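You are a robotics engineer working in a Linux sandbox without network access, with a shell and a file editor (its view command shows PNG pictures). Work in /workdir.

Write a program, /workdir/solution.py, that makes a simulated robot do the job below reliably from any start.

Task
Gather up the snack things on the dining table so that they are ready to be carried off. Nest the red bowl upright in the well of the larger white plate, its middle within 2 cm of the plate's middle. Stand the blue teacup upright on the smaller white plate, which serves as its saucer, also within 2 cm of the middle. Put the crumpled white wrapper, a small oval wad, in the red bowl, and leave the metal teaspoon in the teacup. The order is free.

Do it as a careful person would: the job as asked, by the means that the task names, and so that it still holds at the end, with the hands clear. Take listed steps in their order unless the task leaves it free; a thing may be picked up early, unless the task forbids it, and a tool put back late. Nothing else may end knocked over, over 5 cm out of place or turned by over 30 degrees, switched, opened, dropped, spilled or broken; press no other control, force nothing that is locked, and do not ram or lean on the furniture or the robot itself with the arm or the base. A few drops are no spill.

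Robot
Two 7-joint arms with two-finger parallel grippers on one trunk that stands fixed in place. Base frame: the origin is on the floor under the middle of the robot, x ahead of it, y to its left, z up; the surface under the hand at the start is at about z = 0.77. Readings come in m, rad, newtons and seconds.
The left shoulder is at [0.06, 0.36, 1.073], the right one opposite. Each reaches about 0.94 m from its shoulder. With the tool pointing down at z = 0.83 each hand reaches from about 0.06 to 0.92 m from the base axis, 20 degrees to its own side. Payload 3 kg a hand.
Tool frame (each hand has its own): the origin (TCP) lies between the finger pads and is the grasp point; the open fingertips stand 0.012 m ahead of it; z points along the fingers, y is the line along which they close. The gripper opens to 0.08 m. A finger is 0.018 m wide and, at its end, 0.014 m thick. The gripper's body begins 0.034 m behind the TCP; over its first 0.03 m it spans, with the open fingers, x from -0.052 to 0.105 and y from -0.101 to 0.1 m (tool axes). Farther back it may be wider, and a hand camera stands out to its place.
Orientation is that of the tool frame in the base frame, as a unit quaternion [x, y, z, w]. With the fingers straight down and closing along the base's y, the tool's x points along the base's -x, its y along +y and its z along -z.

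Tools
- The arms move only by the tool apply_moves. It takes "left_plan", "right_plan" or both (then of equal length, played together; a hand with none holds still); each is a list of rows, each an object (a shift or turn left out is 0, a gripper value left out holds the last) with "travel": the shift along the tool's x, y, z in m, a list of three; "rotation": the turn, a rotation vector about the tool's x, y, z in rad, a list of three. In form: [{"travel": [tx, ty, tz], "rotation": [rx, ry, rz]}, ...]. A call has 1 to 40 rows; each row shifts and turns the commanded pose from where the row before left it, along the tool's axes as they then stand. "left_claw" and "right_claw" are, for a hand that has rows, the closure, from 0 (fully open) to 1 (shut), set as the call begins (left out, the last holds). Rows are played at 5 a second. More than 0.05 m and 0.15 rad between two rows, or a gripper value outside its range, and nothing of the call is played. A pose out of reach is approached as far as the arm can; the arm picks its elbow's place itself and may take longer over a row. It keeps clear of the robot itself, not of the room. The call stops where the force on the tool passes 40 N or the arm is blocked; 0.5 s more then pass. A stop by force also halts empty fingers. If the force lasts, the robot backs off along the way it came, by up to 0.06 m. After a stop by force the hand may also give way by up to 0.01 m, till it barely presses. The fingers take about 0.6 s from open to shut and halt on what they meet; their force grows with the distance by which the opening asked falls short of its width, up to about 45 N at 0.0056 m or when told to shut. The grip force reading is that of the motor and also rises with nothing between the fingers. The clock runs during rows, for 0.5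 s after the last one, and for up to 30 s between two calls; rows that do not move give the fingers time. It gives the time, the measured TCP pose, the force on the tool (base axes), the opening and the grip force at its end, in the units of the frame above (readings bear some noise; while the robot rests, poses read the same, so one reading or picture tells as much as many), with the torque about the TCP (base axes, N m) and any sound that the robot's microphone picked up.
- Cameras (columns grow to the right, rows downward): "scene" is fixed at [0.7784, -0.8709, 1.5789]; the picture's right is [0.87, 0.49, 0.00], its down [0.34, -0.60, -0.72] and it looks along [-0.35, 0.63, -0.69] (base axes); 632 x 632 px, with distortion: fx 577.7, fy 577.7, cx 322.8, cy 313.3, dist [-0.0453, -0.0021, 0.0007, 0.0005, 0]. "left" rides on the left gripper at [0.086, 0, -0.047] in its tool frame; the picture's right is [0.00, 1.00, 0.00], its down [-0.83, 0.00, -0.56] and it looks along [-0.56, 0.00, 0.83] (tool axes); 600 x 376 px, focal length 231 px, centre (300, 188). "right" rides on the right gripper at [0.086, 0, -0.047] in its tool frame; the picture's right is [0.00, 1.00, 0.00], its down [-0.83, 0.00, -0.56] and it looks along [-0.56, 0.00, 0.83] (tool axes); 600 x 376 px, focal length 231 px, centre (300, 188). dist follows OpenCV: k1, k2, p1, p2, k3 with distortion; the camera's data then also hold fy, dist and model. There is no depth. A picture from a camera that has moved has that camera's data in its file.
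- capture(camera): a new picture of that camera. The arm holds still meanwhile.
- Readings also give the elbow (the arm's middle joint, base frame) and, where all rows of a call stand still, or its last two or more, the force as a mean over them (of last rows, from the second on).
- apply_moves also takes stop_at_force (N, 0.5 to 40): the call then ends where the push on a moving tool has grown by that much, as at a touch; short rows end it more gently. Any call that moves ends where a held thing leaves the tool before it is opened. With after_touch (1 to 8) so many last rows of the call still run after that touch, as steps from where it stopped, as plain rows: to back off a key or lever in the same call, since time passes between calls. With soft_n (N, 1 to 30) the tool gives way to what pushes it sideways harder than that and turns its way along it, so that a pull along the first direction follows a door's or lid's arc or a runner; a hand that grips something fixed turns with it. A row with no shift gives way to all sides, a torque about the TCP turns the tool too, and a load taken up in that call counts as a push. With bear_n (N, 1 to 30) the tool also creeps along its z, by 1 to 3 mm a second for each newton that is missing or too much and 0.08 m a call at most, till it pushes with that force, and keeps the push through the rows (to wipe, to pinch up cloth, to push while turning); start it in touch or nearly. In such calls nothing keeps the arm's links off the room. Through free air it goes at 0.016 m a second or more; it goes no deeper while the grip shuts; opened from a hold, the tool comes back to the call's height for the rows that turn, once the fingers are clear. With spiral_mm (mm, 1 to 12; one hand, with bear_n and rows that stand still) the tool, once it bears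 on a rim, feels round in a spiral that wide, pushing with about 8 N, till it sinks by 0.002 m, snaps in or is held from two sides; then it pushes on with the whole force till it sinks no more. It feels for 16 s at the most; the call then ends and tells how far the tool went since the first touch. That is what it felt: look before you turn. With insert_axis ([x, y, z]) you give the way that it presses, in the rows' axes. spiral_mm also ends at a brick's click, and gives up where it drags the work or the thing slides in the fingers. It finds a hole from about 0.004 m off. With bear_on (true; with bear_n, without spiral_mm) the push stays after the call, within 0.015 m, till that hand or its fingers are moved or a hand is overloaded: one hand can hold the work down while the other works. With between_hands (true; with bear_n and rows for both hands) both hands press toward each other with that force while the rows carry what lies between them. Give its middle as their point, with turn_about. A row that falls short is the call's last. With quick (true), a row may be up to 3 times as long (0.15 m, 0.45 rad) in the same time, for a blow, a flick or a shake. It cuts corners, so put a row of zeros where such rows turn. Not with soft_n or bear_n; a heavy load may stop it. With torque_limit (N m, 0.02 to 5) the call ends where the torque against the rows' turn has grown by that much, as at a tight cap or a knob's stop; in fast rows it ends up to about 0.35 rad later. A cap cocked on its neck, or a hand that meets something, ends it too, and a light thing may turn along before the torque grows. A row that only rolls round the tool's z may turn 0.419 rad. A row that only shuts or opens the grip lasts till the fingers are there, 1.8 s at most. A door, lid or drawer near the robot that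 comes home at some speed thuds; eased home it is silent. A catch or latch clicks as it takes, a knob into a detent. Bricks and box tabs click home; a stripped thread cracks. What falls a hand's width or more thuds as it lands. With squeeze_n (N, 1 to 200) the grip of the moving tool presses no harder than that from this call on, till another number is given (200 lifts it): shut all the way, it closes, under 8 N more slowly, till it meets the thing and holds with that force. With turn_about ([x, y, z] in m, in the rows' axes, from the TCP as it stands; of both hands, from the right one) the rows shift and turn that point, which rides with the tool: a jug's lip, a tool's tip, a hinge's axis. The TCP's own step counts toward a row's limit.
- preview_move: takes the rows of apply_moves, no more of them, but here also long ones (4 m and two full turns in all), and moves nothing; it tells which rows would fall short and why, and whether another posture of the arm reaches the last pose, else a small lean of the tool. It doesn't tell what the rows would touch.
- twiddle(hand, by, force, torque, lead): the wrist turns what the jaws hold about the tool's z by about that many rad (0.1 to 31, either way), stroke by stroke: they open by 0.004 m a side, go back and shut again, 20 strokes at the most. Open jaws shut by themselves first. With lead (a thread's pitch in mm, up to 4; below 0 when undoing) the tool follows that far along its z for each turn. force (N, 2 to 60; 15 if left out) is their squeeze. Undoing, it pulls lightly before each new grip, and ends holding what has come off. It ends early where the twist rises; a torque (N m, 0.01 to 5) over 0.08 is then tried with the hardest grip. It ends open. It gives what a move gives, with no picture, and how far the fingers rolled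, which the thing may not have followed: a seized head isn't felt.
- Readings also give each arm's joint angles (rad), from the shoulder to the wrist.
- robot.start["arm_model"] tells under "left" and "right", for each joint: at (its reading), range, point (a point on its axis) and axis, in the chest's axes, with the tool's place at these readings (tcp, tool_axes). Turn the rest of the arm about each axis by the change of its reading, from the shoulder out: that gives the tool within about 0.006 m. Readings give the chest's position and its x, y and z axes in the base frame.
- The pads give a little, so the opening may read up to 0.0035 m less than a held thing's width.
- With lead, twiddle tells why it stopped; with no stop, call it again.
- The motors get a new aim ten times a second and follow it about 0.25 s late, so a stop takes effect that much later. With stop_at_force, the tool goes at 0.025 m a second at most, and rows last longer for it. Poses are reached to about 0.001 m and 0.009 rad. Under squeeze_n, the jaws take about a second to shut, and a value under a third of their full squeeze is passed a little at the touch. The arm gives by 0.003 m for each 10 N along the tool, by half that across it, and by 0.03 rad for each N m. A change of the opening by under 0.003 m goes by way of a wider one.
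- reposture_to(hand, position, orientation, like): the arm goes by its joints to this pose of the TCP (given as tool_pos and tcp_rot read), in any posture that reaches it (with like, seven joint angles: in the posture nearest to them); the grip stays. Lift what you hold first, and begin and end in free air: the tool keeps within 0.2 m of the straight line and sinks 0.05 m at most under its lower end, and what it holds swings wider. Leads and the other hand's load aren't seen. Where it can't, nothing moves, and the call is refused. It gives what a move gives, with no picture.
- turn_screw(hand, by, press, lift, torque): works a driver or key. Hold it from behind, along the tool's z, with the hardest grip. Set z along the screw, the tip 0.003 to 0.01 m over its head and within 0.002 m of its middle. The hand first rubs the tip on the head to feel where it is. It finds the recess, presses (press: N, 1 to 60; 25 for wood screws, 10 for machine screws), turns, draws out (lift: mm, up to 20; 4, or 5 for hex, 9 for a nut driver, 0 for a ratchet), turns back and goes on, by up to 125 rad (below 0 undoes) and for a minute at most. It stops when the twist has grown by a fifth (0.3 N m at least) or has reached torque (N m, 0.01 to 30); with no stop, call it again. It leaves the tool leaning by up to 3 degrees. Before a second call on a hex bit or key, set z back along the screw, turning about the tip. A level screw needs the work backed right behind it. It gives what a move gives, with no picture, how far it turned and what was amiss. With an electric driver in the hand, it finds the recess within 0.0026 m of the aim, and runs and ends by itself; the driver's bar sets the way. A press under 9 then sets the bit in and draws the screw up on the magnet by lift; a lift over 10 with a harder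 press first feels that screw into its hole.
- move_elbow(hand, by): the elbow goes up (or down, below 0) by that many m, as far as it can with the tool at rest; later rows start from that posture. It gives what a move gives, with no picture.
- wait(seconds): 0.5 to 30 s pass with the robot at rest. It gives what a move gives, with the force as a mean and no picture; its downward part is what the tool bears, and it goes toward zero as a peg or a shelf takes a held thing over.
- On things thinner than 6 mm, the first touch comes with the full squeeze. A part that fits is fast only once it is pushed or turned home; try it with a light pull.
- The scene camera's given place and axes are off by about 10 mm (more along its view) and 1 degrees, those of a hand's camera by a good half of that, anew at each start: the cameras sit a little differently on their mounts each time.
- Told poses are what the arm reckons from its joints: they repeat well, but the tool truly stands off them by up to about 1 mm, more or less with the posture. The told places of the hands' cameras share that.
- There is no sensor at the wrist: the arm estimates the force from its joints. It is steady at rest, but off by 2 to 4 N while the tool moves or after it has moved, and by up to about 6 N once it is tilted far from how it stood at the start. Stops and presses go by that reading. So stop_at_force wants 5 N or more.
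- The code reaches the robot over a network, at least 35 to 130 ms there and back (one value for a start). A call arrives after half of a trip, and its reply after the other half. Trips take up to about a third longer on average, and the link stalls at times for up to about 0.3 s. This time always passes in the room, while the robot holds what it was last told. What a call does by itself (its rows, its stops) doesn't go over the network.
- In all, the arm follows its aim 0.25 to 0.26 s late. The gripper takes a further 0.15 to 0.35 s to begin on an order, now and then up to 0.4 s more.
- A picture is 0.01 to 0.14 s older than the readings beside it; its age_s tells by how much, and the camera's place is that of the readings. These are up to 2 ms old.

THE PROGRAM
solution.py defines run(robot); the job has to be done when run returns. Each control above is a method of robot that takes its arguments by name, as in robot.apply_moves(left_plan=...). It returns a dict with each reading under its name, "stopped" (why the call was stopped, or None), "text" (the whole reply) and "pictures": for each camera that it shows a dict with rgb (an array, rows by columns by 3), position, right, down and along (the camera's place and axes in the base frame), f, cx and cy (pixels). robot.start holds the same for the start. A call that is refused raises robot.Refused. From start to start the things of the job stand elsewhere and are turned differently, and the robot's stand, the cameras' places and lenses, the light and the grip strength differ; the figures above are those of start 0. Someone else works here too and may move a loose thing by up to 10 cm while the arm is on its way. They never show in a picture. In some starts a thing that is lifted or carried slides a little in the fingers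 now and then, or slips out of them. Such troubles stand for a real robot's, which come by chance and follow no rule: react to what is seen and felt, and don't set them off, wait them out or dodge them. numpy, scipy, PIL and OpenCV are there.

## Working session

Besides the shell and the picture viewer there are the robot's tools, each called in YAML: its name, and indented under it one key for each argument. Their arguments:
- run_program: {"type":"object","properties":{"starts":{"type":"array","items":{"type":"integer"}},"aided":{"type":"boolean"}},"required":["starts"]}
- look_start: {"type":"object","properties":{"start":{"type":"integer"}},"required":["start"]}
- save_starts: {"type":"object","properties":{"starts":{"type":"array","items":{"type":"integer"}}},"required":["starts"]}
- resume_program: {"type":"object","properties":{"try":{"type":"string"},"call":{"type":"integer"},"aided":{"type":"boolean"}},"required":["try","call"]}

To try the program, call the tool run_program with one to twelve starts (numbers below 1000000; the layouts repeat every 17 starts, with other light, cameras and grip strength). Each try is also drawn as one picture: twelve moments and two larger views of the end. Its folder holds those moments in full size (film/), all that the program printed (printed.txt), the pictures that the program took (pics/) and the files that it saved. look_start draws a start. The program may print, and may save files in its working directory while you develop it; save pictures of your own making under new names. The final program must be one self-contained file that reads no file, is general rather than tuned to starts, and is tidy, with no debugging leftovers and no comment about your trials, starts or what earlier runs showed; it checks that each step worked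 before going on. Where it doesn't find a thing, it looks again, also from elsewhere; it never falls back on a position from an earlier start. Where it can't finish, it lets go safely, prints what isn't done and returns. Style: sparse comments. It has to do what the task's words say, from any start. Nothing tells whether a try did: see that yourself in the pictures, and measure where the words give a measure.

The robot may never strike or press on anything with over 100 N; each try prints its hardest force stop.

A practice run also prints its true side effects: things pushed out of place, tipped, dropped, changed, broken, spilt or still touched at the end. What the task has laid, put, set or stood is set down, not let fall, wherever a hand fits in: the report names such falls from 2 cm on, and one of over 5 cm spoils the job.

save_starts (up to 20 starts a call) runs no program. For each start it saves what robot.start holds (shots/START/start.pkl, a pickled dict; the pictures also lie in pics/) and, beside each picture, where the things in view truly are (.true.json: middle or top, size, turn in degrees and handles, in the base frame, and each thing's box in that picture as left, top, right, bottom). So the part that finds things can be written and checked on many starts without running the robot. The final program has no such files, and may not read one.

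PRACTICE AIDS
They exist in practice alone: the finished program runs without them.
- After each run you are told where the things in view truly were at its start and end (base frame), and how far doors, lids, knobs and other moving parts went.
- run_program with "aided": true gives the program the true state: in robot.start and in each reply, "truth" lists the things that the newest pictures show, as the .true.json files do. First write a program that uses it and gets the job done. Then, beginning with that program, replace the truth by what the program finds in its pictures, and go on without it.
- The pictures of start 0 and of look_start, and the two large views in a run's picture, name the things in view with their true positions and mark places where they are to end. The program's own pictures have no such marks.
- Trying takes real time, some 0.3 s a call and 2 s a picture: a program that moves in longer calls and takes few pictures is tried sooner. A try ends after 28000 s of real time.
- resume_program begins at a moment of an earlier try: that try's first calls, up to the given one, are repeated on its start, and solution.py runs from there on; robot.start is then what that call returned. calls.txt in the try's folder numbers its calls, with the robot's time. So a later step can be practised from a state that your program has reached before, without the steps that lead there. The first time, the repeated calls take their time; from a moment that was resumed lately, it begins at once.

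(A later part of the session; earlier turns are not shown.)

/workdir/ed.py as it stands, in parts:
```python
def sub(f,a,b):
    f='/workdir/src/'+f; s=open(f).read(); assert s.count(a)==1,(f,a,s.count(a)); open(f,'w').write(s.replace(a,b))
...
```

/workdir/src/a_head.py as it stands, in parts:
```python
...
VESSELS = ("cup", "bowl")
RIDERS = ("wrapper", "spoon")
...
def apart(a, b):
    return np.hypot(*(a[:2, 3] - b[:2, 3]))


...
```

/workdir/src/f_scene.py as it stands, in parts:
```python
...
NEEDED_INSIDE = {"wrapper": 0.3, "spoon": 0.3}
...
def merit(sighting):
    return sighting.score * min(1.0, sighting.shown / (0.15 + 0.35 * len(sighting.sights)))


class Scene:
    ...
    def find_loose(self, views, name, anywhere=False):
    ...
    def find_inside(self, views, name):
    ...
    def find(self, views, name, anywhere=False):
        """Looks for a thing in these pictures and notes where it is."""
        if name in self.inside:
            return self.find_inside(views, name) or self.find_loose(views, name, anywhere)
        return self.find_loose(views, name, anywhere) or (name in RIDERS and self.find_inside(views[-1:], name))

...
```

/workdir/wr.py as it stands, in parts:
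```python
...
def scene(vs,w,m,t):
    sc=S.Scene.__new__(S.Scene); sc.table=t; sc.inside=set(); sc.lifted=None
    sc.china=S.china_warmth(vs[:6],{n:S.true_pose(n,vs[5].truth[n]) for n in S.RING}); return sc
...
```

```bash
cd /workdir; cat src/d_arm.py src/e_plan.py src/f_scene.py
```

```text
# ---------------------------------------------------------------- arm

def plan_rows(start, poses):
    rows = []
    for pose in poses:
        step = np.linalg.inv(start) @ pose
        rows.append({"travel": step[:3, 3].tolist(),
                     "rotation": Rotation.from_matrix(step[:3, :3]).as_rotvec().tolist()})
        start = pose
    return rows


class Arm:
    def __init__(self, robot, side):
        self.robot, self.side = robot, side
        self.reading = robot.start

    @property
    def pose(self):
        pose = frame(self.reading[self.side + "_tool_pos"])
        pose[:3, :3] = Rotation.from_quat(self.reading[self.side + "_tcp_rot"]).as_matrix()
        return pose

    @property
    def opening(self):
        return self.reading[self.side + "_gripper_width"]

    @property
    def squeeze(self):
        return self.reading[self.side + "_grasp_force"]

    @property
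    def holds(self):
        return self.opening > 0.0012 and self.squeeze > 1.5

    def play(self, rows, opening=None, **options):
        """Plays the rows; gives the reason if they were stopped."""
        if opening is not None:
            options[self.side + "_claw"] = float(np.clip(1 - opening / FULL_OPEN, 0, 1))
        for first in range(0, len(rows), 40):
            try:
                self.reading = self.robot.apply_moves(**{self.side + "_plan": rows[first:first + 40]}, **options)
            except self.robot.Refused as refusal:
                raise Setback(f"a move was refused: {refusal}") from None
            if self.reading["stopped"]:
                return self.reading["stopped"]
        return None

    def move(self, *poses, step=0.045, ease=False, opening=None):
        path = along([self.pose, *poses], step, 8, ease)
        stopped = self.play(plan_rows(self.pose, path + path[-1:]), opening)
        if stopped:
            raise Setback(f"a move was {stopped.split(';')[0]}")
        if np.linalg.norm(self.pose[:3, 3] - poses[-1][:3, 3]) > 0.008:
            raise Setback("the arm fell short of its goal")

    def feel(self, goal, beyond=0.0):
        """Goes slowly to the goal and creeps on down until it touches; gives the height left."""
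        near = raised(goal, 0.003)
        path = along([self.pose, near, near], 0.004, 2) + along([near, raised(goal, -beyond)], 0.0006, 2)
        self.play(plan_rows(self.pose, path), stop_at_force=6)
        return self.pose[2, 3] - goal[2, 3]

    def grip(self, opening, squeeze=200):
        self.play([{"travel": [0, 0, 0]}] * 3, opening, squeeze_n=squeeze)

    def reaches(self, *poses):
        rows = plan_rows(self.pose, along([self.pose, *poses], 0.3, 50))
        try:
            reply = self.robot.preview_move(**{self.side + "_plan": rows[:40]})
        except self.robot.Refused:
            return False
        return self.side + " hand would fall short" not in reply


# ---------------------------------------------------------------- grasps and ways

class Grasp:
    """Where the hand takes a thing, in the thing's frame, and where it holds it once the jaws have lined it up.

    A grasp that is not firm only serves to shift the thing into the open.
    """

    def __init__(self, name, pose, opening, cost, firm=True, hold=None):
        self.name, self.pose, self.opening, self.cost, self.firm = name, pose, opening, cost, firm
        self.hold = pose if hold is None else hold


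def rim_grasps(name):
    depth = 0.013
    (r0, z0), (r1, z1) = PROFILE[name][-2:]
    slope = (r1 - r0) / (z1 - z0)
    for angle, flip, pitch, narrow in itertools.product(range(0, 360, 15), (0, 180), (0, 15, -12, 30), (False, True)):
        wall = frame(yaw=angle) @ frame((r1 - slope * depth, 0, z1 - depth), 90, 0, np.degrees(np.arctan(slope)))
        yield Grasp(name, wall @ tool((0, 0, 0), flip, pitch), 0.021 if narrow else 0.034, abs(pitch) / 15 + 1.5 * narrow)


def wrapper_grasps():
    for x, skew, flip, pitch in itertools.product(
            (0, 0.01, -0.01, 0.02, -0.02, 0.03, -0.03), range(-30, 31, 10), (0, 180), (0, 10, -10, 20, -17, -23, 30, 40)):
        pose = tool((x, 0, 0), flip + skew, pitch)
        pose = raised(pose, 0.0015 - lowest(finger_boxes(FULL_OPEN), pose))
        cost = (x / 0.012) ** 2 + (skew / 12) ** 2 + abs(pitch) / 20
        yield Grasp("wrapper", pose, FULL_OPEN, cost, firm=abs(x) <= 0.01 and abs(skew) <= 10)


def pinch(x, flip, pitch, skew=0):
    """A hand whose fingertips stand on the ground on either side of the spoon at x."""
    pose = tool((0, 0, 0), flip, pitch)
    tips = apply(pose, np.array([(-0.009, 0, 0.012), (0.009, 0, 0.012)]))
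    weights = np.exp(-tips[:, 2] / 0.003)
    return frame((x, 0, 0), skew) @ shifted(pose, (-weights @ tips[:, 0] / weights.sum(), 0, -tips[:, 2].min()))


def spoon_grasps():
    for x, (flip, pitch), opening in itertools.product(
            (-0.030, -0.038), [(180, p) for p in (25, 15, 5)] + [(0, p) for p in (-10, 0, 10, 20)], (0.03, 0.022)):
        yield Grasp("spoon", pinch(x, flip, pitch), opening, 0.5 * (flip == 0) + abs(x + 0.03) / 0.03 + (0.03 - opening) / 0.02)
    for x, flip, pitch, skew in itertools.product((0.005, -0.01, -0.025), (0, 180), (0, 15, -17, 30, 42), (0, 25, -25, 45, -45)):
        yield Grasp("spoon", pinch(x, flip, pitch, skew), 0.026 + abs(skew) / 2200, (skew / 25) ** 2 + abs(pitch) / 25,
                    firm=False, hold=pinch(x, flip, pitch))


def grasps(name):
    return list(wrapper_grasps() if name == "wrapper" else spoon_grasps() if name == "spoon" else rim_grasps(name))


def resting_poses(name, holder):
    """Poses, each with a cost, in which a thing may be let go on or in its holder."""
    for yaw in range(0, 360, 15):
        foot = frame(holder[:3, 3], yaw)
        if name == "spoon":
            yield 0.0, foot @ frame((0.022, 0, 0.021), 0, 40) @ frame((-0.07, 0, -0.012))
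        elif name == "wrapper":
            for pitch, height in itertools.product((0, 12, -12, 24, -24), (0.046, 0.051)):
                yield abs(pitch) / 20 + (height - 0.046) / 0.008, foot @ frame((0, 0, height), 0, pitch) @ frame((0, 0, -WRAPPER_HALF[2]))
        else:
            yield 0.0, raised(foot @ frame(-MIDDLE[name]), PROFILE[HOLDER[name]][0][1])


def crowding(gap, wanted):
    """Cost of a gap that is smaller than wanted; infinite where things touch."""
    return np.inf if gap <= 0 else 4 * max(0.0, 1 - gap / wanted) ** 2


def cheapest(options, further_costs, count):
    """The best of the (cost, option) pairs; the further costs are worked out only as far as they matter."""
    best = []
    for cost, option in sorted(options, key=lambda pair: pair[0]):
        limit = best[-1][0] if len(best) == count else np.inf
        if cost >= limit:
            break
        for further in further_costs(option):
            cost += further
            if cost >= limit:
                break
        else:
            best = sorted(best + [(cost, option)], key=lambda pair: pair[0])[:count]
    return best


class Obstacles:
    def __init__(self, points, table=0.0):
        self.points, self.table = points, table
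        self.tree = cKDTree(points)

    def near(self, pose, radius):
        return self.points[np.linalg.norm(self.points - pose[:3, 3], axis=1) < radius]

    def body_gap(self, pose):
        return min(box_gap(HAND_BOXES, pose, self.near(backed(pose, 0.1), 0.25)), lowest(HAND_BOXES, pose) - self.table + 0.008)

    def finger_gap(self, pose, opening):
        return box_gap(finger_boxes(opening), pose, self.near(pose, 0.11))

    def gap(self, points, limit=0.04):
        return min(np.min(self.tree.query(points, distance_upper_bound=limit)[0]), limit)

    def path_gap(self, poses, opening, load):
        gap = 0.04
        for pose in along(poses, 0.015, 8):
            gap = min(gap, self.body_gap(pose), self.finger_gap(pose, opening))
            if load is not None:
                points = apply(pose, load)
                gap = min(gap, self.gap(points), points[:, 2].min() - self.table)
            if gap <= 0:
                break
        return gap

    def route(self, start, goal, opening, load):
        """The lowest way over that keeps clear, or else the clearest."""
        wanted = min(0.02, *(self.path_gap([p, p], opening, load) - 0.003 for p in (start, goal)))
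        top = max(start[2, 3], goal[2, 3])
        routes = [[goal]] + [[raised(start, z - start[2, 3]), raised(goal, z - goal[2, 3]), goal]
                             for z in top + np.array([0, 0.012, 0.025, 0.04, 0.06, 0.09, 0.13])]
        gaps = []
        for route in routes:
            gaps.append(self.path_gap([start] + route, opening, load))
            if gaps[-1] >= max(wanted, 0.002):
                return route
        return routes[int(np.argmax(np.array(gaps) + 1e-4 * np.arange(len(gaps))))]


# ---------------------------------------------------------------- what is where

NEEDED = {"plate": 0.45, "saucer": 0.45, "bowl": 0.5, "cup": 0.55, "wrapper": 0.6, "spoon": 0.43}
NEEDED_INSIDE = {"wrapper": 0.3, "spoon": 0.3}
TUCKS_UNDER = {"wrapper": 0.016, "spoon": 0.028}  # how far each fits under a plate's rim


def merit(sighting):
    return sighting.score * min(1.0, sighting.shown / (0.15 + 0.35 * len(sighting.sights)))


class Scene:
    """The things' poses, as far as the pictures have shown them."""

    def __init__(self, views, wood, mount, table):
        self.wood, self.mount, self.table = wood, mount, table
        self.things, self.inside, self.lifted = {}, set(), None
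        for view in views:
            view.settle(mount, wood)
        self.room = Room(table, views)
        self.china = china_warmth(views, {name: self.things[name] for name in RING if self.find(views, name)})
        for name in VESSELS + RIDERS:
            self.find(views, name)
        self.carve(views)

    def group(self, name):
        """A thing and what lies in it."""
        return [name] + [inner for inner in self.inside if HOLDER[inner] == name]

    def note(self, name, pose):
        for inner in self.group(name)[1:]:
            self.things[inner] = pose @ np.linalg.inv(self.things[name]) @ self.things[inner]
        self.things[name] = pose

    def standing(self, without=()):
        without = [*without, *self.group(self.lifted)]
        return {name: pose for name, pose in self.things.items() if name not in without}

    def cloud(self, names):
        return np.vstack([NOTHING] + [apply(self.things[name], SURFACE[name]) for name in names])

    def load(self, grasp):
        return apply(np.linalg.inv(self.things[grasp.name] @ grasp.hold), self.cloud(self.group(grasp.name)))

    def obstacles(self, without=(), wary=True):
        clutter = [self.room.sure, self.room.maybe] if wary else [self.room.sure]
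        things = [self.cloud([name]) - (0, 0, 0.004 * (name in RING)) for name in self.standing(without)]
        return Obstacles(np.vstack(clutter + things), self.table)

    def carve(self, views):
        for view in views:
            self.room.carve(view, self.standing())
        self.room.update()

    def sights(self, views, name):
        others = self.standing([name])
        if name == "wrapper":
            for view in views:
                view.mark_paper(others, self.china)
        return [(view, view.nearest(self.cloud(others))) for view in views]

    def level(self, pose):
        return frame((*pose[:2, 3], self.table), heading(pose))

    def ground(self, points):
        """The height of the table or the plate under each point."""
        height = np.zeros(len(points))
        for plate in set(RING) & set(self.things):
            radius = np.hypot(*(points - self.things[plate][:3, 3])[:, :2].T)
            height = np.maximum(height, np.interp(radius, *np.transpose(PROFILE[plate]), right=0))
        return self.table + height

    def settled(self, name, pose):
        """The pose in which a thing lies there, on the table or on a plate."""
        pose, shape = self.level(pose), SURFACE[name]
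        ground = self.ground(apply(pose, shape)) - self.table
        steps = np.linspace(-0.5, 0.5, 41)
        slopes = grid(steps, np.zeros(1) if name == "spoon" else steps, 0).reshape(-1, 3)
        lifts = (ground - shape[:, 2] + shape[:, 2].min() - slopes @ shape.T).max(axis=1)
        best = np.argmin(lifts + slopes @ shape.mean(axis=0) + 0.002 * np.linalg.norm(slopes, axis=1))
        pitch, roll, _ = np.degrees(np.arctan(slopes[best]))
        return pose @ frame((0, 0, lifts[best]), 0, -pitch, roll)

    def meets_plate(self, name, pose):
        return name not in RING and self.settled(name, pose)[2, 3] > self.table + 0.003

    def overlap(self, name, pose):
        """How far a thing at this pose reaches in over or under a plate's rim."""
        points = apply(pose, SURFACE[name])
        return max(PROFILE[plate][-1][0] - np.hypot(*(points - self.things[plate][:3, 3])[:, :2].T).min()
                   for plate in set(RING) & set(self.things))

    def match(self, sights, name, pose):
        flat = fitted(sights, name, self.level(pose), level_spread(name, 0.005))
        if not self.meets_plate(name, flat.pose):
            return flat
        for shift in (0.006, 0.004, 0.002):
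            propped = fitted(sights, name, self.settled(name, pose), level_spread(name, shift))
            pose = propped.pose
        if name in VESSELS:
            return propped if merit(propped) > merit(flat) - 0.1 else flat
        leaning = propped
        for shift in (0.006, 0.004) if name == "spoon" and len(sights) > 1 else ():
            leaning = fitted(sights, name, leaning.pose, [shift, shift, 1.5 * shift, 25 * shift, 20 * shift, 12 * shift], leaning.pose)
        if merit(leaning) > merit(propped) + 0.05:
            propped = leaning
        return propped if self.overlap(name, flat.pose) > TUCKS_UNDER[name] else max(flat, propped, key=merit)

    def needed(self, name, pose):
        return NEEDED[name] * (0.75 if name in RIDERS and self.meets_plate(name, pose) else 1)

    def find_loose(self, views, name, anywhere=False):
        sights, last = self.sights(views, name), self.things.get(name)
        area = WORK_AREA if anywhere or last is None or name not in RIDERS else last[:2, 3] + [[-0.22], [0.22]]
        taken = [pose for other, pose in self.standing([name]).items() if other in VESSELS and name not in RING]
        rough = [fitted([sight], name, self.settled(name, pose) if name in RIDERS else pose, level_spread(name, 0.005), rounds=4)
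                 for sight in sights for pose in candidates(sight[0], name, self.table, 7 if name == "spoon" else 4, area)]
        rough = [Sighting(sights, name, s.pose) for s in rough]
        rough = [s.pose for s in sorted(rough, key=merit, reverse=True) if all(apart(s.pose, pose) > 0.04 for pose in taken)]
        starts = rough[:4] + ([] if last is None or name in self.inside else [last])
        found = [s for s in (self.match(sights, name, pose) for pose in starts) if merit(s) >= self.needed(name, s.pose)]
        if not found:
            return False
        pose = max(found, key=lambda s: merit(s) - (0 if last is None else 0.3 * apart(s.pose, last))).pose
        if name in VESSELS and last is not None:
            pose = pose @ frame(yaw=heading(last) - heading(pose))
        if name == "cup":
            for view, nearest in sights:
                pose = handle_turned(view, pose, nearest)
        self.inside.discard(name)
        self.note(name, pose)
        return True

    def find_inside(self, views, name):
        holder = HOLDER[name]
        if not self.find_loose(views, holder):
            return False
        sighting = nested(self.sights(views, name), name, self.things[holder])
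        if merit(sighting) < NEEDED_INSIDE[name]:
            return False
        self.inside.add(name)
        self.things[name] = sighting.pose
        return True

    def find(self, views, name, anywhere=False):
        """Looks for a thing in these pictures and notes where it is."""
        if name in self.inside:
            return self.find_inside(views, name) or self.find_loose(views, name, anywhere)
        return self.find_loose(views, name, anywhere) or (name in RIDERS and self.find_inside(views[-1:], name))

    def is_gone(self, view, name):
        """Whether the picture shows a thing's place without the thing."""
        sighting = fitted(self.sights([view], name), name, self.things[name], level_spread(name, 0.002), rounds=4)
        return sighting.shown > 0.25 and sighting.score < 0.7 * self.needed(name, self.things[name])

    def refresh(self, view, without):
        for name in self.standing([*without, *self.inside]):
            if self.is_gone(view, name):
                self.find_loose([view], name)

    def is_propped(self, name):
        return self.things[name][2, 3] > self.table + 0.003

    def adapted(self, grasp):
        """The grasp, rolled and raised so that the fingertips follow a plate's slopes."""
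        thing, middle = self.things[grasp.name], SURFACE[grasp.name].mean(axis=0)
        tips = apply(grasp.pose, corners(finger_boxes(grasp.opening)[::len(FINGER_BOXES)]).reshape(-1, 3))
        slack = 0.007 if grasp.name == "wrapper" else np.interp(grasp.hold[0, 3], SPOON_X, SPOON_UNDER) + 0.0005
        for roll in (0, 10, -10, 20, -20):
            turned = thing @ frame(middle, roll=roll) @ frame(-middle)
            lift = max(0.0, (self.ground(apply(turned, tips)) - apply(turned, tips)[:, 2]).max())
            if lift < slack:
                change = np.linalg.inv(thing) @ raised(turned, lift)
                cost = grasp.cost + abs(roll) / 25 + 2.5 * lift / slack
                yield Grasp(grasp.name, change @ grasp.pose, grasp.opening, cost, grasp.firm, change @ grasp.hold)

    def free_poses(self, name):
        """Poses on the bare table, each with a cost, that leave room for the hand all round."""
        thing, others = self.level(self.things[name]), self.standing(self.group(name))
        low = Obstacles(self.obstacles(self.group(name)).points * (1, 1, 0))
        tall = Obstacles(np.vstack([self.room.sure, self.cloud(set(others) - set(RING))]) * (1, 1, 0))
        radius = np.hypot(*SURFACE[name][:, :2].T).max()
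        for spot in grid(np.arange(0.26, 0.74, 0.02), np.arange(-0.66, 0.04, 0.02), 0).reshape(-1, 3):
            pose = frame(spot + (0, 0, self.table), heading(thing))
            cost = crowding(low.gap(spot, 0.2) - radius, 0.025) + crowding(tall.gap(spot, 0.2) - radius, 0.09)
            if np.isfinite(cost) and self.room.from_edge(spot) > radius:
                yield from ((cost + apart(pose, thing) / 0.15 + abs(yaw) / 90, pose @ frame(yaw=yaw)) for yaw in (0, 45, -45, 90, -90))
```

```bash
cd /workdir; cat src/g_job.py; cat src/dev2.py src/dev3.py; cat ed.py lg.sh
```

```text
# ---------------------------------------------------------------- the job

HOVER = 0.085
SLIDE = 0.02  # how far a thing may slide down in the fingers and still be held
SURVEY = [  # x and y of the point looked at; the camera's distance; the hand's yaw and pitch
    (0.52, -0.50, 0.42, -60, 30), (0.50, -0.42, 0.44, 0, 5), (0.56, -0.10, 0.40, 0, 25),
    (0.50, -0.15, 0.38, 100, 10), (0.56, -0.28, 0.40, 180, 30), (0.50, -0.45, 0.40, 150, 2),
    (0.42, -0.20, 0.36, 120, 25), (0.62, -0.05, 0.36, 60, 20), (0.50, -0.56, 0.36, 30, 20), (0.38, -0.38, 0.38, -30, 15),
]
HELD_WIDTH = {"cup": (0.0015, 0.010), "bowl": (0.0015, 0.012), "wrapper": (0.034, 0.066), "spoon": (0.0012, 0.012)}
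RELEASE = {"cup": 0.02, "bowl": 0.02, "wrapper": 0.014, "spoon": 0.018}


class Job:
    def __init__(self, robot):
        self.robot = robot
        self.arm = Arm(robot, "right")
        self.scene = None
        self.held = None
        self.moves = dict.fromkeys(HOLDER, 0)
        self.done = dict.fromkeys(HOLDER, False)

    # ---- looking

    @property
    def load(self):
        return self.scene.load(self.held) if self.held else None

    def look(self):
        view = View(self.robot.capture(camera="right")["pictures"]["right"], self.arm.pose, self.arm.opening, self.load)
        if self.scene:
            view.settle(self.scene.mount, self.scene.wood)
        return view

    def tour(self):
        for x, y, distance, yaw, pitch in SURVEY:
            pose = viewpoint(np.array([x, y, TABLE_Z]), distance, yaw, pitch)
            if self.arm.reaches(pose):
                self.travel(pose)
                yield self.look()

    def survey(self):
        views, seat = [], None
        for view in itertools.chain(self.tour(), self.tour()):
            views = views[-7:] + [view]
            seat = calibrate(views, wood_colour(views)) if len(views) >= 6 else None
            if seat:
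                break
        if not seat:
            raise Setback("the plates were not seen well enough to measure by")
        self.scene = Scene(views, wood_colour(views), *seat)

    def close_looks(self, name):
        """Pictures of a thing's last known place from several sides."""
        others = self.scene.obstacles([name, HOLDER.get(name) if name in self.scene.inside else None, *self.scene.group(name)])
        eyes = []

        def drawbacks(pose):
            eye = apply(pose, CAMERA)
            yield sum(5 * max(0, 1 - np.linalg.norm(eye - other) / 0.16) for other in eyes)
            yield 4 - others.gap(np.linspace(target, eye, 13)[3:], 0.06) / 0.015

        for distance in (0.27, 0.29, 0.34, 0.30):
            target = self.scene.cloud([name]).mean(axis=0)
            poses = [viewpoint(target, distance, yaw, pitch) for yaw in range(-90, 200, 30) for pitch in (0, 10, 22, 32)]
            options = [(2 * effort(self.arm.pose, pose) + abs(tilt(pose) - 28) / 20, pose) for pose in poses]
            for _, pose in cheapest(options, drawbacks, 10):
                if self.arm.reaches(pose):
                    self.travel(pose)
                    eyes.append(apply(pose, CAMERA))
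                    yield self.look()
                    break

    def inspect(self, name, expected):
        """Looks closely until a thing is found beyond doubt; gives the pictures that show it."""
        scene, earlier = self.scene, None
        for view in self.close_looks(name):
            if earlier and scene.find([earlier, view], name):
                return [earlier, view]
            if scene.find([view], name):
                pose = scene.things[name]
                # A flat thing on or under a plate's rim, or in a new place, takes a second picture.
                if name not in RIDERS or name in scene.inside or (
                        expected is not None and apart(pose, expected) < 0.03 and not scene.meets_plate(name, pose)):
                    return [view]
            earlier = view
        return None

    def locate(self, name):
        """Finds a thing afresh, at its last known place or anywhere else; gives the pictures that show it."""
        scene, known = self.scene, dict(self.scene.things)
        views = self.inspect(name, known[name]) if name in known else None
        for view in () if views else self.tour():
            views = scene.find([view], name, anywhere=True) and self.inspect(name, None)
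            if views:
                break
        if not views:
            scene.inside.discard(name)
            scene.things = known
            raise Blocked(f"the {name} is nowhere to be seen")
        scene.refresh(views[-1], [name])
        scene.carve(views)
        return views

    def confirm(self, name):
        if self.scene.is_gone(self.look(), name):
            raise Setback(f"the {name} is not where it was")

    def is_placed(self, name):
        scene, holder = self.scene, HOLDER[name]
        if holder not in scene.things:
            self.locate(holder)
        views = self.locate(name)
        if name not in VESSELS:
            return name in scene.inside
        if apart(scene.things[name], scene.things[holder]) < 0.1 and not scene.find(views, holder):
            self.locate(holder)
        off = apart(scene.things[name] @ frame(MIDDLE[name]), scene.things[holder])
        return off < (0.012 if self.moves[name] < 3 else 0.016)

    # ---- choosing

    def ranked_grasps(self, name, firm, wary):
        thing = self.scene.things[name]
        own, others = Obstacles(self.scene.cloud([name])), self.scene.obstacles([name], wary)

        def tightness(grasp):
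            way = [backed(thing @ grasp.pose, distance) for distance in (0, 0.025, 0.055, HOVER)]
            yield crowding(own.finger_gap(way[0], grasp.opening) - 0.002, 0.004)
            yield crowding(own.body_gap(way[0]) - 0.002, 0.006)
            yield crowding(min(others.finger_gap(pose, grasp.opening) for pose in way[:2]) - 0.001, 0.008)
            yield crowding(min(others.body_gap(pose) for pose in way) - 0.003, 0.025)

        choices = [grasp for grasp in grasps(name) if grasp.firm or not firm]
        if name in RIDERS and self.scene.is_propped(name):
            choices = [variant for grasp in choices for variant in self.scene.adapted(grasp)]
        return cheapest([(grasp.cost + effort(self.arm.pose, thing @ grasp.pose), grasp) for grasp in choices], tightness, 12)

    def ranked_places(self, grasp, start, holder, wary, count):
        """Hand poses for letting go in the holder or, with none, on the table; the best first."""
        scene, name = self.scene, grasp.name
        own, others = Obstacles(scene.cloud([holder] if holder else [])), scene.obstacles([holder, *scene.group(name)], wary)
        opening, load = (self.arm.opening if self.held else sum(HELD_WIDTH[name]) / 2) + RELEASE[name], scene.load(grasp)

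        def tightness(pose):
            yield crowding(own.finger_gap(pose, opening) - 0.002, 0.004)
            yield crowding(own.body_gap(pose) - 0.002, 0.008)
            yield crowding(others.gap(apply(pose, load)) - 0.004, 0.004)
            yield crowding(min(others.body_gap(way) for way in (pose, backed(pose, 0.05))) - 0.003, 0.03)

        rests = resting_poses(name, scene.things[holder]) if holder else sorted(scene.free_poses(name), key=lambda pair: pair[0])[:150]
        return cheapest([(cost + effort(start, rest @ grasp.hold), rest @ grasp.hold) for cost, rest in rests], tightness, count)

    def over(self, grasp, place, holder):
        """The pose above a place at which the load clears the holder's rim; the soft wrapper only just."""
        rim = self.scene.cloud([holder])[:, 2].max() if holder else self.scene.table
        low = min(apply(place, self.scene.load(grasp))[:, 2].min(), lowest(finger_boxes(FULL_OPEN / 2), place))
        return raised(place, rim + (0.005 if holder == "bowl" else 0.04) - low)

    def choose_grasp(self, name, holder, wary):
        plans = []
        for cost, grasp in self.ranked_grasps(name, bool(holder), wary):
            pose = self.scene.things[name] @ grasp.pose
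            plans += [(cost + more, grasp, pose, place) for more, place in self.ranked_places(grasp, pose, holder, wary, 2)]
        for _, grasp, pose, place in sorted(plans, key=lambda plan: plan[0]):
            if self.arm.reaches(backed(pose, HOVER), pose, backed(pose, 0.04), self.over(grasp, place, holder), place):
                return grasp
        return None

    def choose_place(self, holder):
        for wary in (True, False):
            for _, place in self.ranked_places(self.held, self.arm.pose, holder, wary, 6):
                if self.arm.reaches(self.over(self.held, place, holder), place):
                    return place
        raise Blocked(f"there is no room to put the {self.held.name} down")

    def lookout(self, holder, over):
        """A pose from which to check the holder's place and then go straight to the pose over it."""
        view, others = self.look(), self.scene.obstacles()
        sights = [(view, view.nearest(NOTHING))]

        def cost(pose):
            shown = Sighting(sights, holder, self.arm.pose @ np.linalg.inv(pose) @ self.scene.things[holder]).shown
            gap = others.path_gap([pose, over], self.arm.opening, self.load)
            return (apart(pose, over) + apart(pose, self.arm.pose) + max(0, (0.6 if holder == "cup" else 0.3) - shown)
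                    + crowding(gap, 0.003 if holder == "bowl" else 0.02))

        if holder == "bowl":
            return min((shifted(over, shift) for shift in circle(0.125, 0, 12)), key=cost)
        return min([over] + [shifted(over, shift) for shift in circle(0.06, 0.01, 12)], key=cost)

    # ---- handling

    def travel(self, goal, opening=FULL_OPEN):
        if self.held:
            load = np.vstack([self.load, self.load + (0, 0, SLIDE)]) if self.held.name in VESSELS else self.load
            self.arm.move(*self.scene.obstacles().route(self.arm.pose, goal, self.arm.opening, load), step=0.035, ease=True)
        elif self.scene:
            self.arm.move(*self.scene.obstacles().route(self.arm.pose, goal, max(self.arm.opening, opening), None), opening=opening)
        else:
            self.arm.move(goal)

    def pick(self, grasp):
        scene, arm, name = self.scene, self.arm, grasp.name
        pose = scene.things[name] @ grasp.pose
        self.travel(backed(pose, HOVER), grasp.opening)
        self.confirm(name)
        arm.move(backed(pose, 0.035), step=0.025)
        self.confirm(name)
        propped = scene.is_propped(name)
        if arm.feel(pose, 0.006 * (name == "spoon" or name == "wrapper" and propped)) > (0.007 if propped else 0.004):
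            raise Setback(f"the fingers met something above the {name}")
        if name in RIDERS and arm.reading["stopped"]:
            arm.move(raised(arm.pose, 0.0008))
        if name == "wrapper":
            arm.grip(0.03, squeeze=3)
            for _ in range(3):
                arm.grip(arm.opening - 0.007, squeeze=14)
                if arm.squeeze > 3.5:
                    break
        else:
            arm.grip(0)
        if not (arm.holds and HELD_WIDTH[name][0] < arm.opening < HELD_WIDTH[name][1]):
            raise Setback(f"the fingers did not close on the {name}")
        self.held, scene.lifted = grasp, name
        self.moves[name] += 1
        arm.move(raised(arm.pose, 0.008), raised(backed(arm.pose, 0.02), 0.008 + SLIDE * (name in VESSELS)), step=0.008)

    def put_down(self, holder):
        name, place = self.held.name, self.choose_place(holder)
        over = self.over(self.held, place, holder)
        lookout = self.lookout(holder, over) if holder else over
        self.travel(lookout)
        if lookout is not over:
            self.confirm(holder)
            self.arm.move(over, step=0.025, ease=True)
        if holder:
            self.confirm(holder)
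        if self.arm.feel(place, 0.0 if holder in VESSELS else 0.004) > (0.015 if name == "spoon" else SLIDE + 0.007):
            raise Setback(f"the {name} met something on its way down")
        if holder:
            self.confirm(holder)
        self.let_go()
        if holder in VESSELS:
            self.scene.inside.add(name)
        self.arm.move(backed(self.arm.pose, 0.06), step=0.015)

    def let_go(self):
        name, pose = self.held.name, self.arm.pose @ np.linalg.inv(self.held.hold)
        self.scene.note(name, pose if self.arm.holds else self.scene.settled(name, pose))
        opening = self.arm.opening + RELEASE[name]
        self.held = self.scene.lifted = None
        self.arm.grip(opening)
        if self.arm.opening < opening - 0.0008:
            # Fingers that press outward on the bowl would lift it.
            self.arm.grip(self.arm.opening - 0.0035)

    def deliver(self, holder):
        """Puts the load down; rises and looks for the holder again where that goes wrong."""
        for _ in range(3):
            try:
                return self.put_down(holder)
            except Setback as setback:
                if not (self.held and self.arm.holds) or isinstance(setback, Blocked):
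                    raise
                print(f"{self.held.name}: {setback}")
            self.arm.move(raised(self.arm.pose, 0.05), step=0.015)
            if holder:
                self.locate(holder)
        raise Setback(f"the {self.held.name} could not be put down")

    def bring(self, name, holders):
        """Takes a thing to the first of these places for which there is a grasp; None stands for the open table."""
        for wary, holder in itertools.product((True, False), holders):
            grasp = self.choose_grasp(name, holder, wary)
            if grasp:
                self.pick(grasp)
                return self.deliver(holder)
        raise Blocked(f"there is no room to take the {name}")

    def free_hand(self):
        """Sets down whatever the hand still holds and draws it back."""
        arm = self.arm
        if self.held and arm.holds:
            with contextlib.suppress(Setback):
                self.deliver(None)
        if self.held and arm.holds:
            with contextlib.suppress(Setback):
                arm.feel(raised(arm.pose, self.scene.table - apply(arm.pose, self.load)[:, 2].min()), 0.004)
        with contextlib.suppress(Setback):
            if self.held:
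                self.let_go()
            elif arm.squeeze > 1.5:
                arm.grip(arm.opening + 0.02)
            if arm.pose[2, 3] < TABLE_Z + 0.13:
                arm.move(backed(arm.pose, 0.05), raised(backed(arm.pose, 0.05), 0.03), step=0.015)

    def make_room(self, name, aside, within):
        """Sets aside the vessel that stands nearest to the wrapper or the spoon; tells whether there was one."""
        things = self.scene.things
        near = [vessel for vessel in VESSELS if name in RIDERS and {name, vessel} <= set(things)
                and vessel not in aside and apart(things[vessel], things[name]) < within]
        if not near:
            return False
        vessel = min(near, key=lambda other: apart(things[other], things[name]))
        self.done[vessel] = False
        for _ in range(3):
            try:
                self.locate(vessel)
                self.bring(vessel, [None])
                break
            except Setback as setback:
                print(f"{vessel}: {setback}")
                self.free_hand()
        aside.add(vessel)
        return True

    def see_to(self, name):
        aside, misses = set(), 0
        for tries_left in reversed(range(9)):
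            moves = self.moves[name]
            try:
                self.done[name] = self.is_placed(name)
                if self.done[name] or not tries_left:
                    return
                if not (self.scene.is_propped(name) and self.make_room(name, aside, 0.125)):
                    self.bring(name, [HOLDER[name], None])
            except Setback as setback:
                print(f"{name}: {setback}")
                self.done[name] = False
                self.free_hand()
                misses = misses + 1 if self.moves[name] == moves else 0
                blocked = isinstance(setback, Blocked)
                if (blocked or misses > 2) and not self.make_room(name, aside, 0.17) and blocked:
                    return

    def clear_left_arm(self):
        left = Arm(self.robot, "left")
        if left.pose[1, 3] < 0.3:
            with contextlib.suppress(Setback):
                left.move(raised(left.pose, 1.2 - left.pose[2, 3]), tool((0.53, 0.335, 1.2), 45))

    def work(self):
        self.clear_left_arm()
        self.survey()
        for _ in range(5):
            before = dict(self.moves)
            for name in HOLDER:
                self.see_to(name)
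            if self.moves == before and all(self.done.values()):
                return

    def withdraw(self):
        self.free_hand()
        with contextlib.suppress(Setback):
            self.travel(tool((0.40, -0.32, 1.10), 30))


def run(robot):
    job = Job(robot)
    try:
        job.work()
    except Exception as error:
        print(f"Stopped: {error!r}")
    job.withdraw()
    for name, holder in HOLDER.items():
        print(f"{'Done' if job.done[name] else 'NOT done'}: {name} {'on' if name in VESSELS else 'in'} the {holder}")


import pickle, time, traceback
NAMES = {'stoneware bowl': 'bowl', 'dinner plate': 'plate', 'dessert plate': 'saucer', 'teacup': 'cup', 'crumpled wrapper': 'wrapper', 'teaspoon': 'spoon'}
LOG = []
def log(*a): LOG.append(' '.join(str(x) for x in a))
class Spy:
    def __init__(s, robot):
        s.r = robot; s.start = robot.start; s.Refused = robot.Refused; s.log = []; s.truth = {}; s.n = 0; s.job = None
        s.note(robot.start)
    def note(s, r):
        for t in r.get('truth', []):
            if t['name'] in NAMES: s.truth[NAMES[t['name']]] = t
    def __getattr__(s, k):
        def call(**kw):
            r = getattr(s.r, k)(**kw); s.n += 1
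            s.note(r); s.log.append((k, kw if k != 'apply_moves' else None, {a: b for a, b in r.items() if a != 'text'}))
            if k == 'apply_moves':
                side = 'right' if 'right_plan' in kw else 'left'
                h = s.job and s.job.held; t = h and s.truth.get(h.name); rel = ''
                if t: rel = 'rel%s tilt %s' % (np.round(Rotation.from_quat(r['right_tcp_rot']).inv().apply(np.array(t['centre']) - r['right_tool_pos']) * 1000).astype(int).tolist(), t['tilt'])
                log(s.n, r['time_s'], side[0], len(kw[side + '_plan']), ' '.join('%s=%.2f' % (a[-5:], b) for a, b in kw.items() if 'plan' not in a), r[side + '_tool_pos'], 'w', r[side + '_gripper_width'], r[side + '_grasp_force'], 'F', r[side + '_force'], rel, (r['stopped'] or '')[:85], {a: b for a, b in r.items() if 'sound' in a or 'heard' in a} or '', r['left_elbow'] if side == 'left' else '')
            if k == 'preview_move' and 'short' in r['text']: log(s.n, 'preview', r['text'][:160].replace('\n', ' '))
            if k == 'capture': log(s.n, 'capture')
            return r
        return call
def true_pose(name, t):
    c = np.array(t['centre']); p = frame([c[0], c[1], t['foot_top_z'][0]], t['yaw'])
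    return p @ frame((-0.0125, 0, 0)) if name == 'cup' else p
SPY = None
def err(name, pose):
    t = SPY.truth.get(name)
    if not t: return ''
    return 'err %.1f yaw %.0f tilt %s' % (apart(pose, true_pose(name, t)) * 1000, (heading(pose) - t['yaw'] + 180) % 360 - 180, t['tilt'])
def wrap_method(cls, name, after):
    old = getattr(cls, name)
    def new(self, *a, **k):
        t = time.process_time(); r = old(self, *a, **k); after(self, r, time.process_time() - t, *a, **k); return r
    setattr(cls, name, new)
MATCH = []
wrap_method(Scene, 'match', lambda s, r, t, *a: MATCH.append('%.2f/%.1f' % (merit(r), r.shown)))
def after_find(s, r, t, views, name, anywhere=False):
    log('   FIND', name, len(views), r, MATCH, *((s.things[name][:3, 3].round(3), round(heading(s.things[name])), round(tilt(s.things[name])), err(name, s.things[name])) if r else ()), '%.1fs' % t); MATCH.clear()
wrap_method(Scene, 'find_loose', after_find)
_nested = nested
def nested(sights, name, holder):
    r = _nested(sights, name, holder); log('   NESTED', name, '%.2f/%.1f' % (r.score, r.shown)); return r
def after_gone(s, r, t, view, name):
    g = fitted(s.sights([view], name), name, s.things[name], level_spread(name, 0.002), rounds=4)
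    if g.shown > 0.1: log('   GONE?', name, r, '%.2f/%.2f' % (g.score, g.shown), 'shift %.1f' % (apart(g.pose, s.things[name]) * 1000), err(name, s.things[name]), 'z %.3f' % view.eye[2])
wrap_method(Scene, 'is_gone', after_gone)
wrap_method(Job, 'choose_grasp', lambda s, r, t, name, holder, wary: log('   GRASP', name, holder, wary, r and (coordinates(r.pose).round(3).tolist(), round(r.cost, 1), coordinates(s.scene.things[name] @ r.pose).round(2).tolist()), '%.1fs' % t))
wrap_method(Job, 'choose_place', lambda s, r, t, holder: log('   PLACE', holder, coordinates(r).round(3).tolist(), '%.1fs' % t))
wrap_method(Job, 'survey', lambda s, r, t: log('   SURVEY', round(s.scene.table, 4), (s.scene.mount[:3, 3] * 1000).round(1), len(s.scene.room.sure), len(s.scene.room.maybe), '%.1fs' % t))
wrap_method(Job, 'is_placed', lambda s, r, t, name: log('   PLACED?', name, r, '%.1f' % (apart(s.scene.things[name], s.scene.things[HOLDER[name]]) * 1000)))
_work = Job.work
def work(self):
    try: _work(self)
    except Exception: log(traceback.format_exc()); raise
Job.work = work
_init = Job.__init__
def init(self, robot): _init(self, robot); robot.job = self
Job.__init__ = init
_print, _run = print, run
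def print(*a): log('PRINT', *a); (None if str(a[0]).startswith('Done') else _print(*a))
def run(robot):
    global SPY
    SPY = Spy(robot)
    try: _run(SPY)
    except Exception: log(traceback.format_exc()); raise
    finally:
        open('log.txt', 'w').write('\n'.join(LOG) + '\n'); pickle.dump((robot.start, SPY.log), open('log.pkl', 'wb'))
# drop harness: lets the wrapper and the spoon go once each at a chosen point of the carry
import random
DROPS = {}
_put_down = Job.put_down
def put_down(self, holder):
    name = self.held.name
    if holder in VESSELS and name not in DROPS:
        rng = random.Random(repr(SPY.start['right_tool_pos']) + name + SEED); DROPS[name] = True
        over = self.over(self.held, self.choose_place(holder), holder)
        at = over @ np.linalg.inv(self.held.hold); goal = self.scene.things[holder][:3, 3]
        way = (self.scene.things[name][:3, 3] - goal) * (1, 1, 0); d = np.linalg.norm(way)
        r = min(d, rng.uniform(*RANGE[name]))
        self.travel(shifted(over, (goal + way / d * r - at[:3, 3]) * (1, 1, 0) + (0, 0, 0.012)))
        self.arm.play([{"travel": [0, 0, 0]}] * 3, self.arm.opening + 0.03); self.arm.grip(0.0)
        print('DROP', name, round(r, 3))
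        raise Setback('dropped on purpose')
    return _put_down(self, holder)
Job.put_down = put_down
SEED = 'b'; RANGE = {'wrapper': (0.06, 0.14), 'spoon': (0.045, 0.11)}
def sub(f,a,b):
    f='/workdir/src/'+f; s=open(f).read(); assert s.count(a)==1,(f,a,s.count(a)); open(f,'w').write(s.replace(a,b))
def between(f,a,b,new):
    f='/workdir/src/'+f; s=open(f).read(); assert s.count(a)==1,(f,a,s.count(a)); i=s.index(a); j=s.index(b,i+1); open(f,'w').write(s[:i]+new+s[j:])
#!/bin/sh
# lg.sh run from-pattern lines
grep -v "capture$" runs/$1/log.txt | grep -v "GONE? .* False 0.[5-9]\|GONE? .* False 1" | grep -m1 -B${4:-0} -A$3 "$2" | sed 's/ (right hand): the force on the tool changed by as much as was asked/ touch/; s/eze_n=200.00 //; s/stopped in //' | cut -c1-170
```

```bash
cd /workdir; python3 - <<'E'
from ed import *
sub('f_scene.py','''    def find_inside(self, views, name):
''','''    def find_inside(self, views, name, margin=0.0):
''')
sub('f_scene.py','''        if merit(sighting) < NEEDED_INSIDE[name]:
''','''        if merit(sighting) < NEEDED_INSIDE + margin:
''')
sub('f_scene.py','''NEEDED_INSIDE = {"wrapper": 0.3, "spoon": 0.3}
''','''NEEDED_INSIDE = 0.3
''')
sub('f_scene.py','''            return self.find_inside(views, name) or self.find_loose(views, name, anywhere)
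''','''            return self.find_inside(views, name) or self.find_loose(views, name, anywhere)
        if name == "spoon" and self.is_near(name, "cup", 0.08) and self.find_inside(views, name, margin=0.08):
            return True
''')
sub('f_scene.py','''    def is_propped(self, name):
''','''    def is_near(self, name, other, within):
        return {name, other} <= set(self.things) and apart(self.things[name], self.things[other]) < within

    def is_propped(self, name):
''')
sub('g_job.py','''        near = [vessel for vessel in VESSELS if name in RIDERS and {name, vessel} <= set(things)
                and vessel not in aside and apart(things[vessel], things[name]) < within]
''','''        near = [vessel for vessel in VESSELS if name in RIDERS and vessel not in aside and self.scene.is_near(name, vessel, within)]
''')
sub('g_job.py','''        if apart(scene.things[name], scene.things[holder]) < 0.1 and not scene.find(views, holder):
''','''        if scene.is_near(name, holder, 0.1) and not scene.find(views, holder):
''')
E
grep -n "NEEDED_INSIDE" src/*.py *.py | grep -v solution; ./build.sh dev2.py; cat smoke.py | head -40
```

```text
src/f_scene.py:4:NEEDED_INSIDE = 0.3
src/f_scene.py:139:        if merit(sighting) < NEEDED_INSIDE + margin:
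e2.py:50:sub(F,'''self.find_loose(views, name) or (name in NEEDED_INSIDE and''','''self.find_loose(views, name) or (name in RIDERS and''')
e5.py:26:sub(F,'''NEEDED_INSIDE = {"wrapper": 0.25, "spoon": 0.3}
e5.py:27:''','''NEEDED_INSIDE = {"wrapper": 0.3, "spoon": 0.3}
rp.py:38:            if n in S.NEEDED_INSIDE and p[2,3]>0.773: sc.inside.add(n)
1496 ../solution.py
import solution as S, numpy as np, pickle, time, sys
from data import *
from scipy.spatial.transform import Rotation
def hand(r):
    p=S.frame(r['right_tool_pos']); p[:3,:3]=Rotation.from_quat(r['right_tcp_rot']).as_matrix(); return p
for i in [int(a) for a in sys.argv[1:]] or STARTS:
    L=load(i); vs=[S.View(l['pic'],hand(l['reading']),0.08) for l in L[:6]]
    class R:
        start=L[6]['reading']; truth=L[5]['truth']; Refused=KeyError
        def preview_move(**k): return {}
    S.SPY=R; S.LOG.clear(); t=time.time()
    j=S.Job(R); w=S.wood_colour(vs); j.scene=sc=S.Scene(vs,w,*S.calibrate(vs,w)); print(i,'scene %.1fs'%(time.time()-t),len(sc.room.sure),len(sc.room.maybe))
    S.LOG[:]=[l for l in S.LOG if len(sys.argv)>1]
    for n in S.HOLDER:
        for wary,holder in [(True,S.HOLDER[n]),(True,None),(False,S.HOLDER[n]),(False,None)]:
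            if j.choose_grasp(n,holder,wary): break
        if n in S.VESSELS: sc.note(n,S.raised(sc.things[S.HOLDER[n]],0.005))
        else: sc.inside.add(n); sc.things[n]=S.raised(sc.things[S.HOLDER[n]],0.02)
    print('\n'.join(l for l in S.LOG if len(sys.argv)>1 or 'wrapper' in l or 'None' in l))
```

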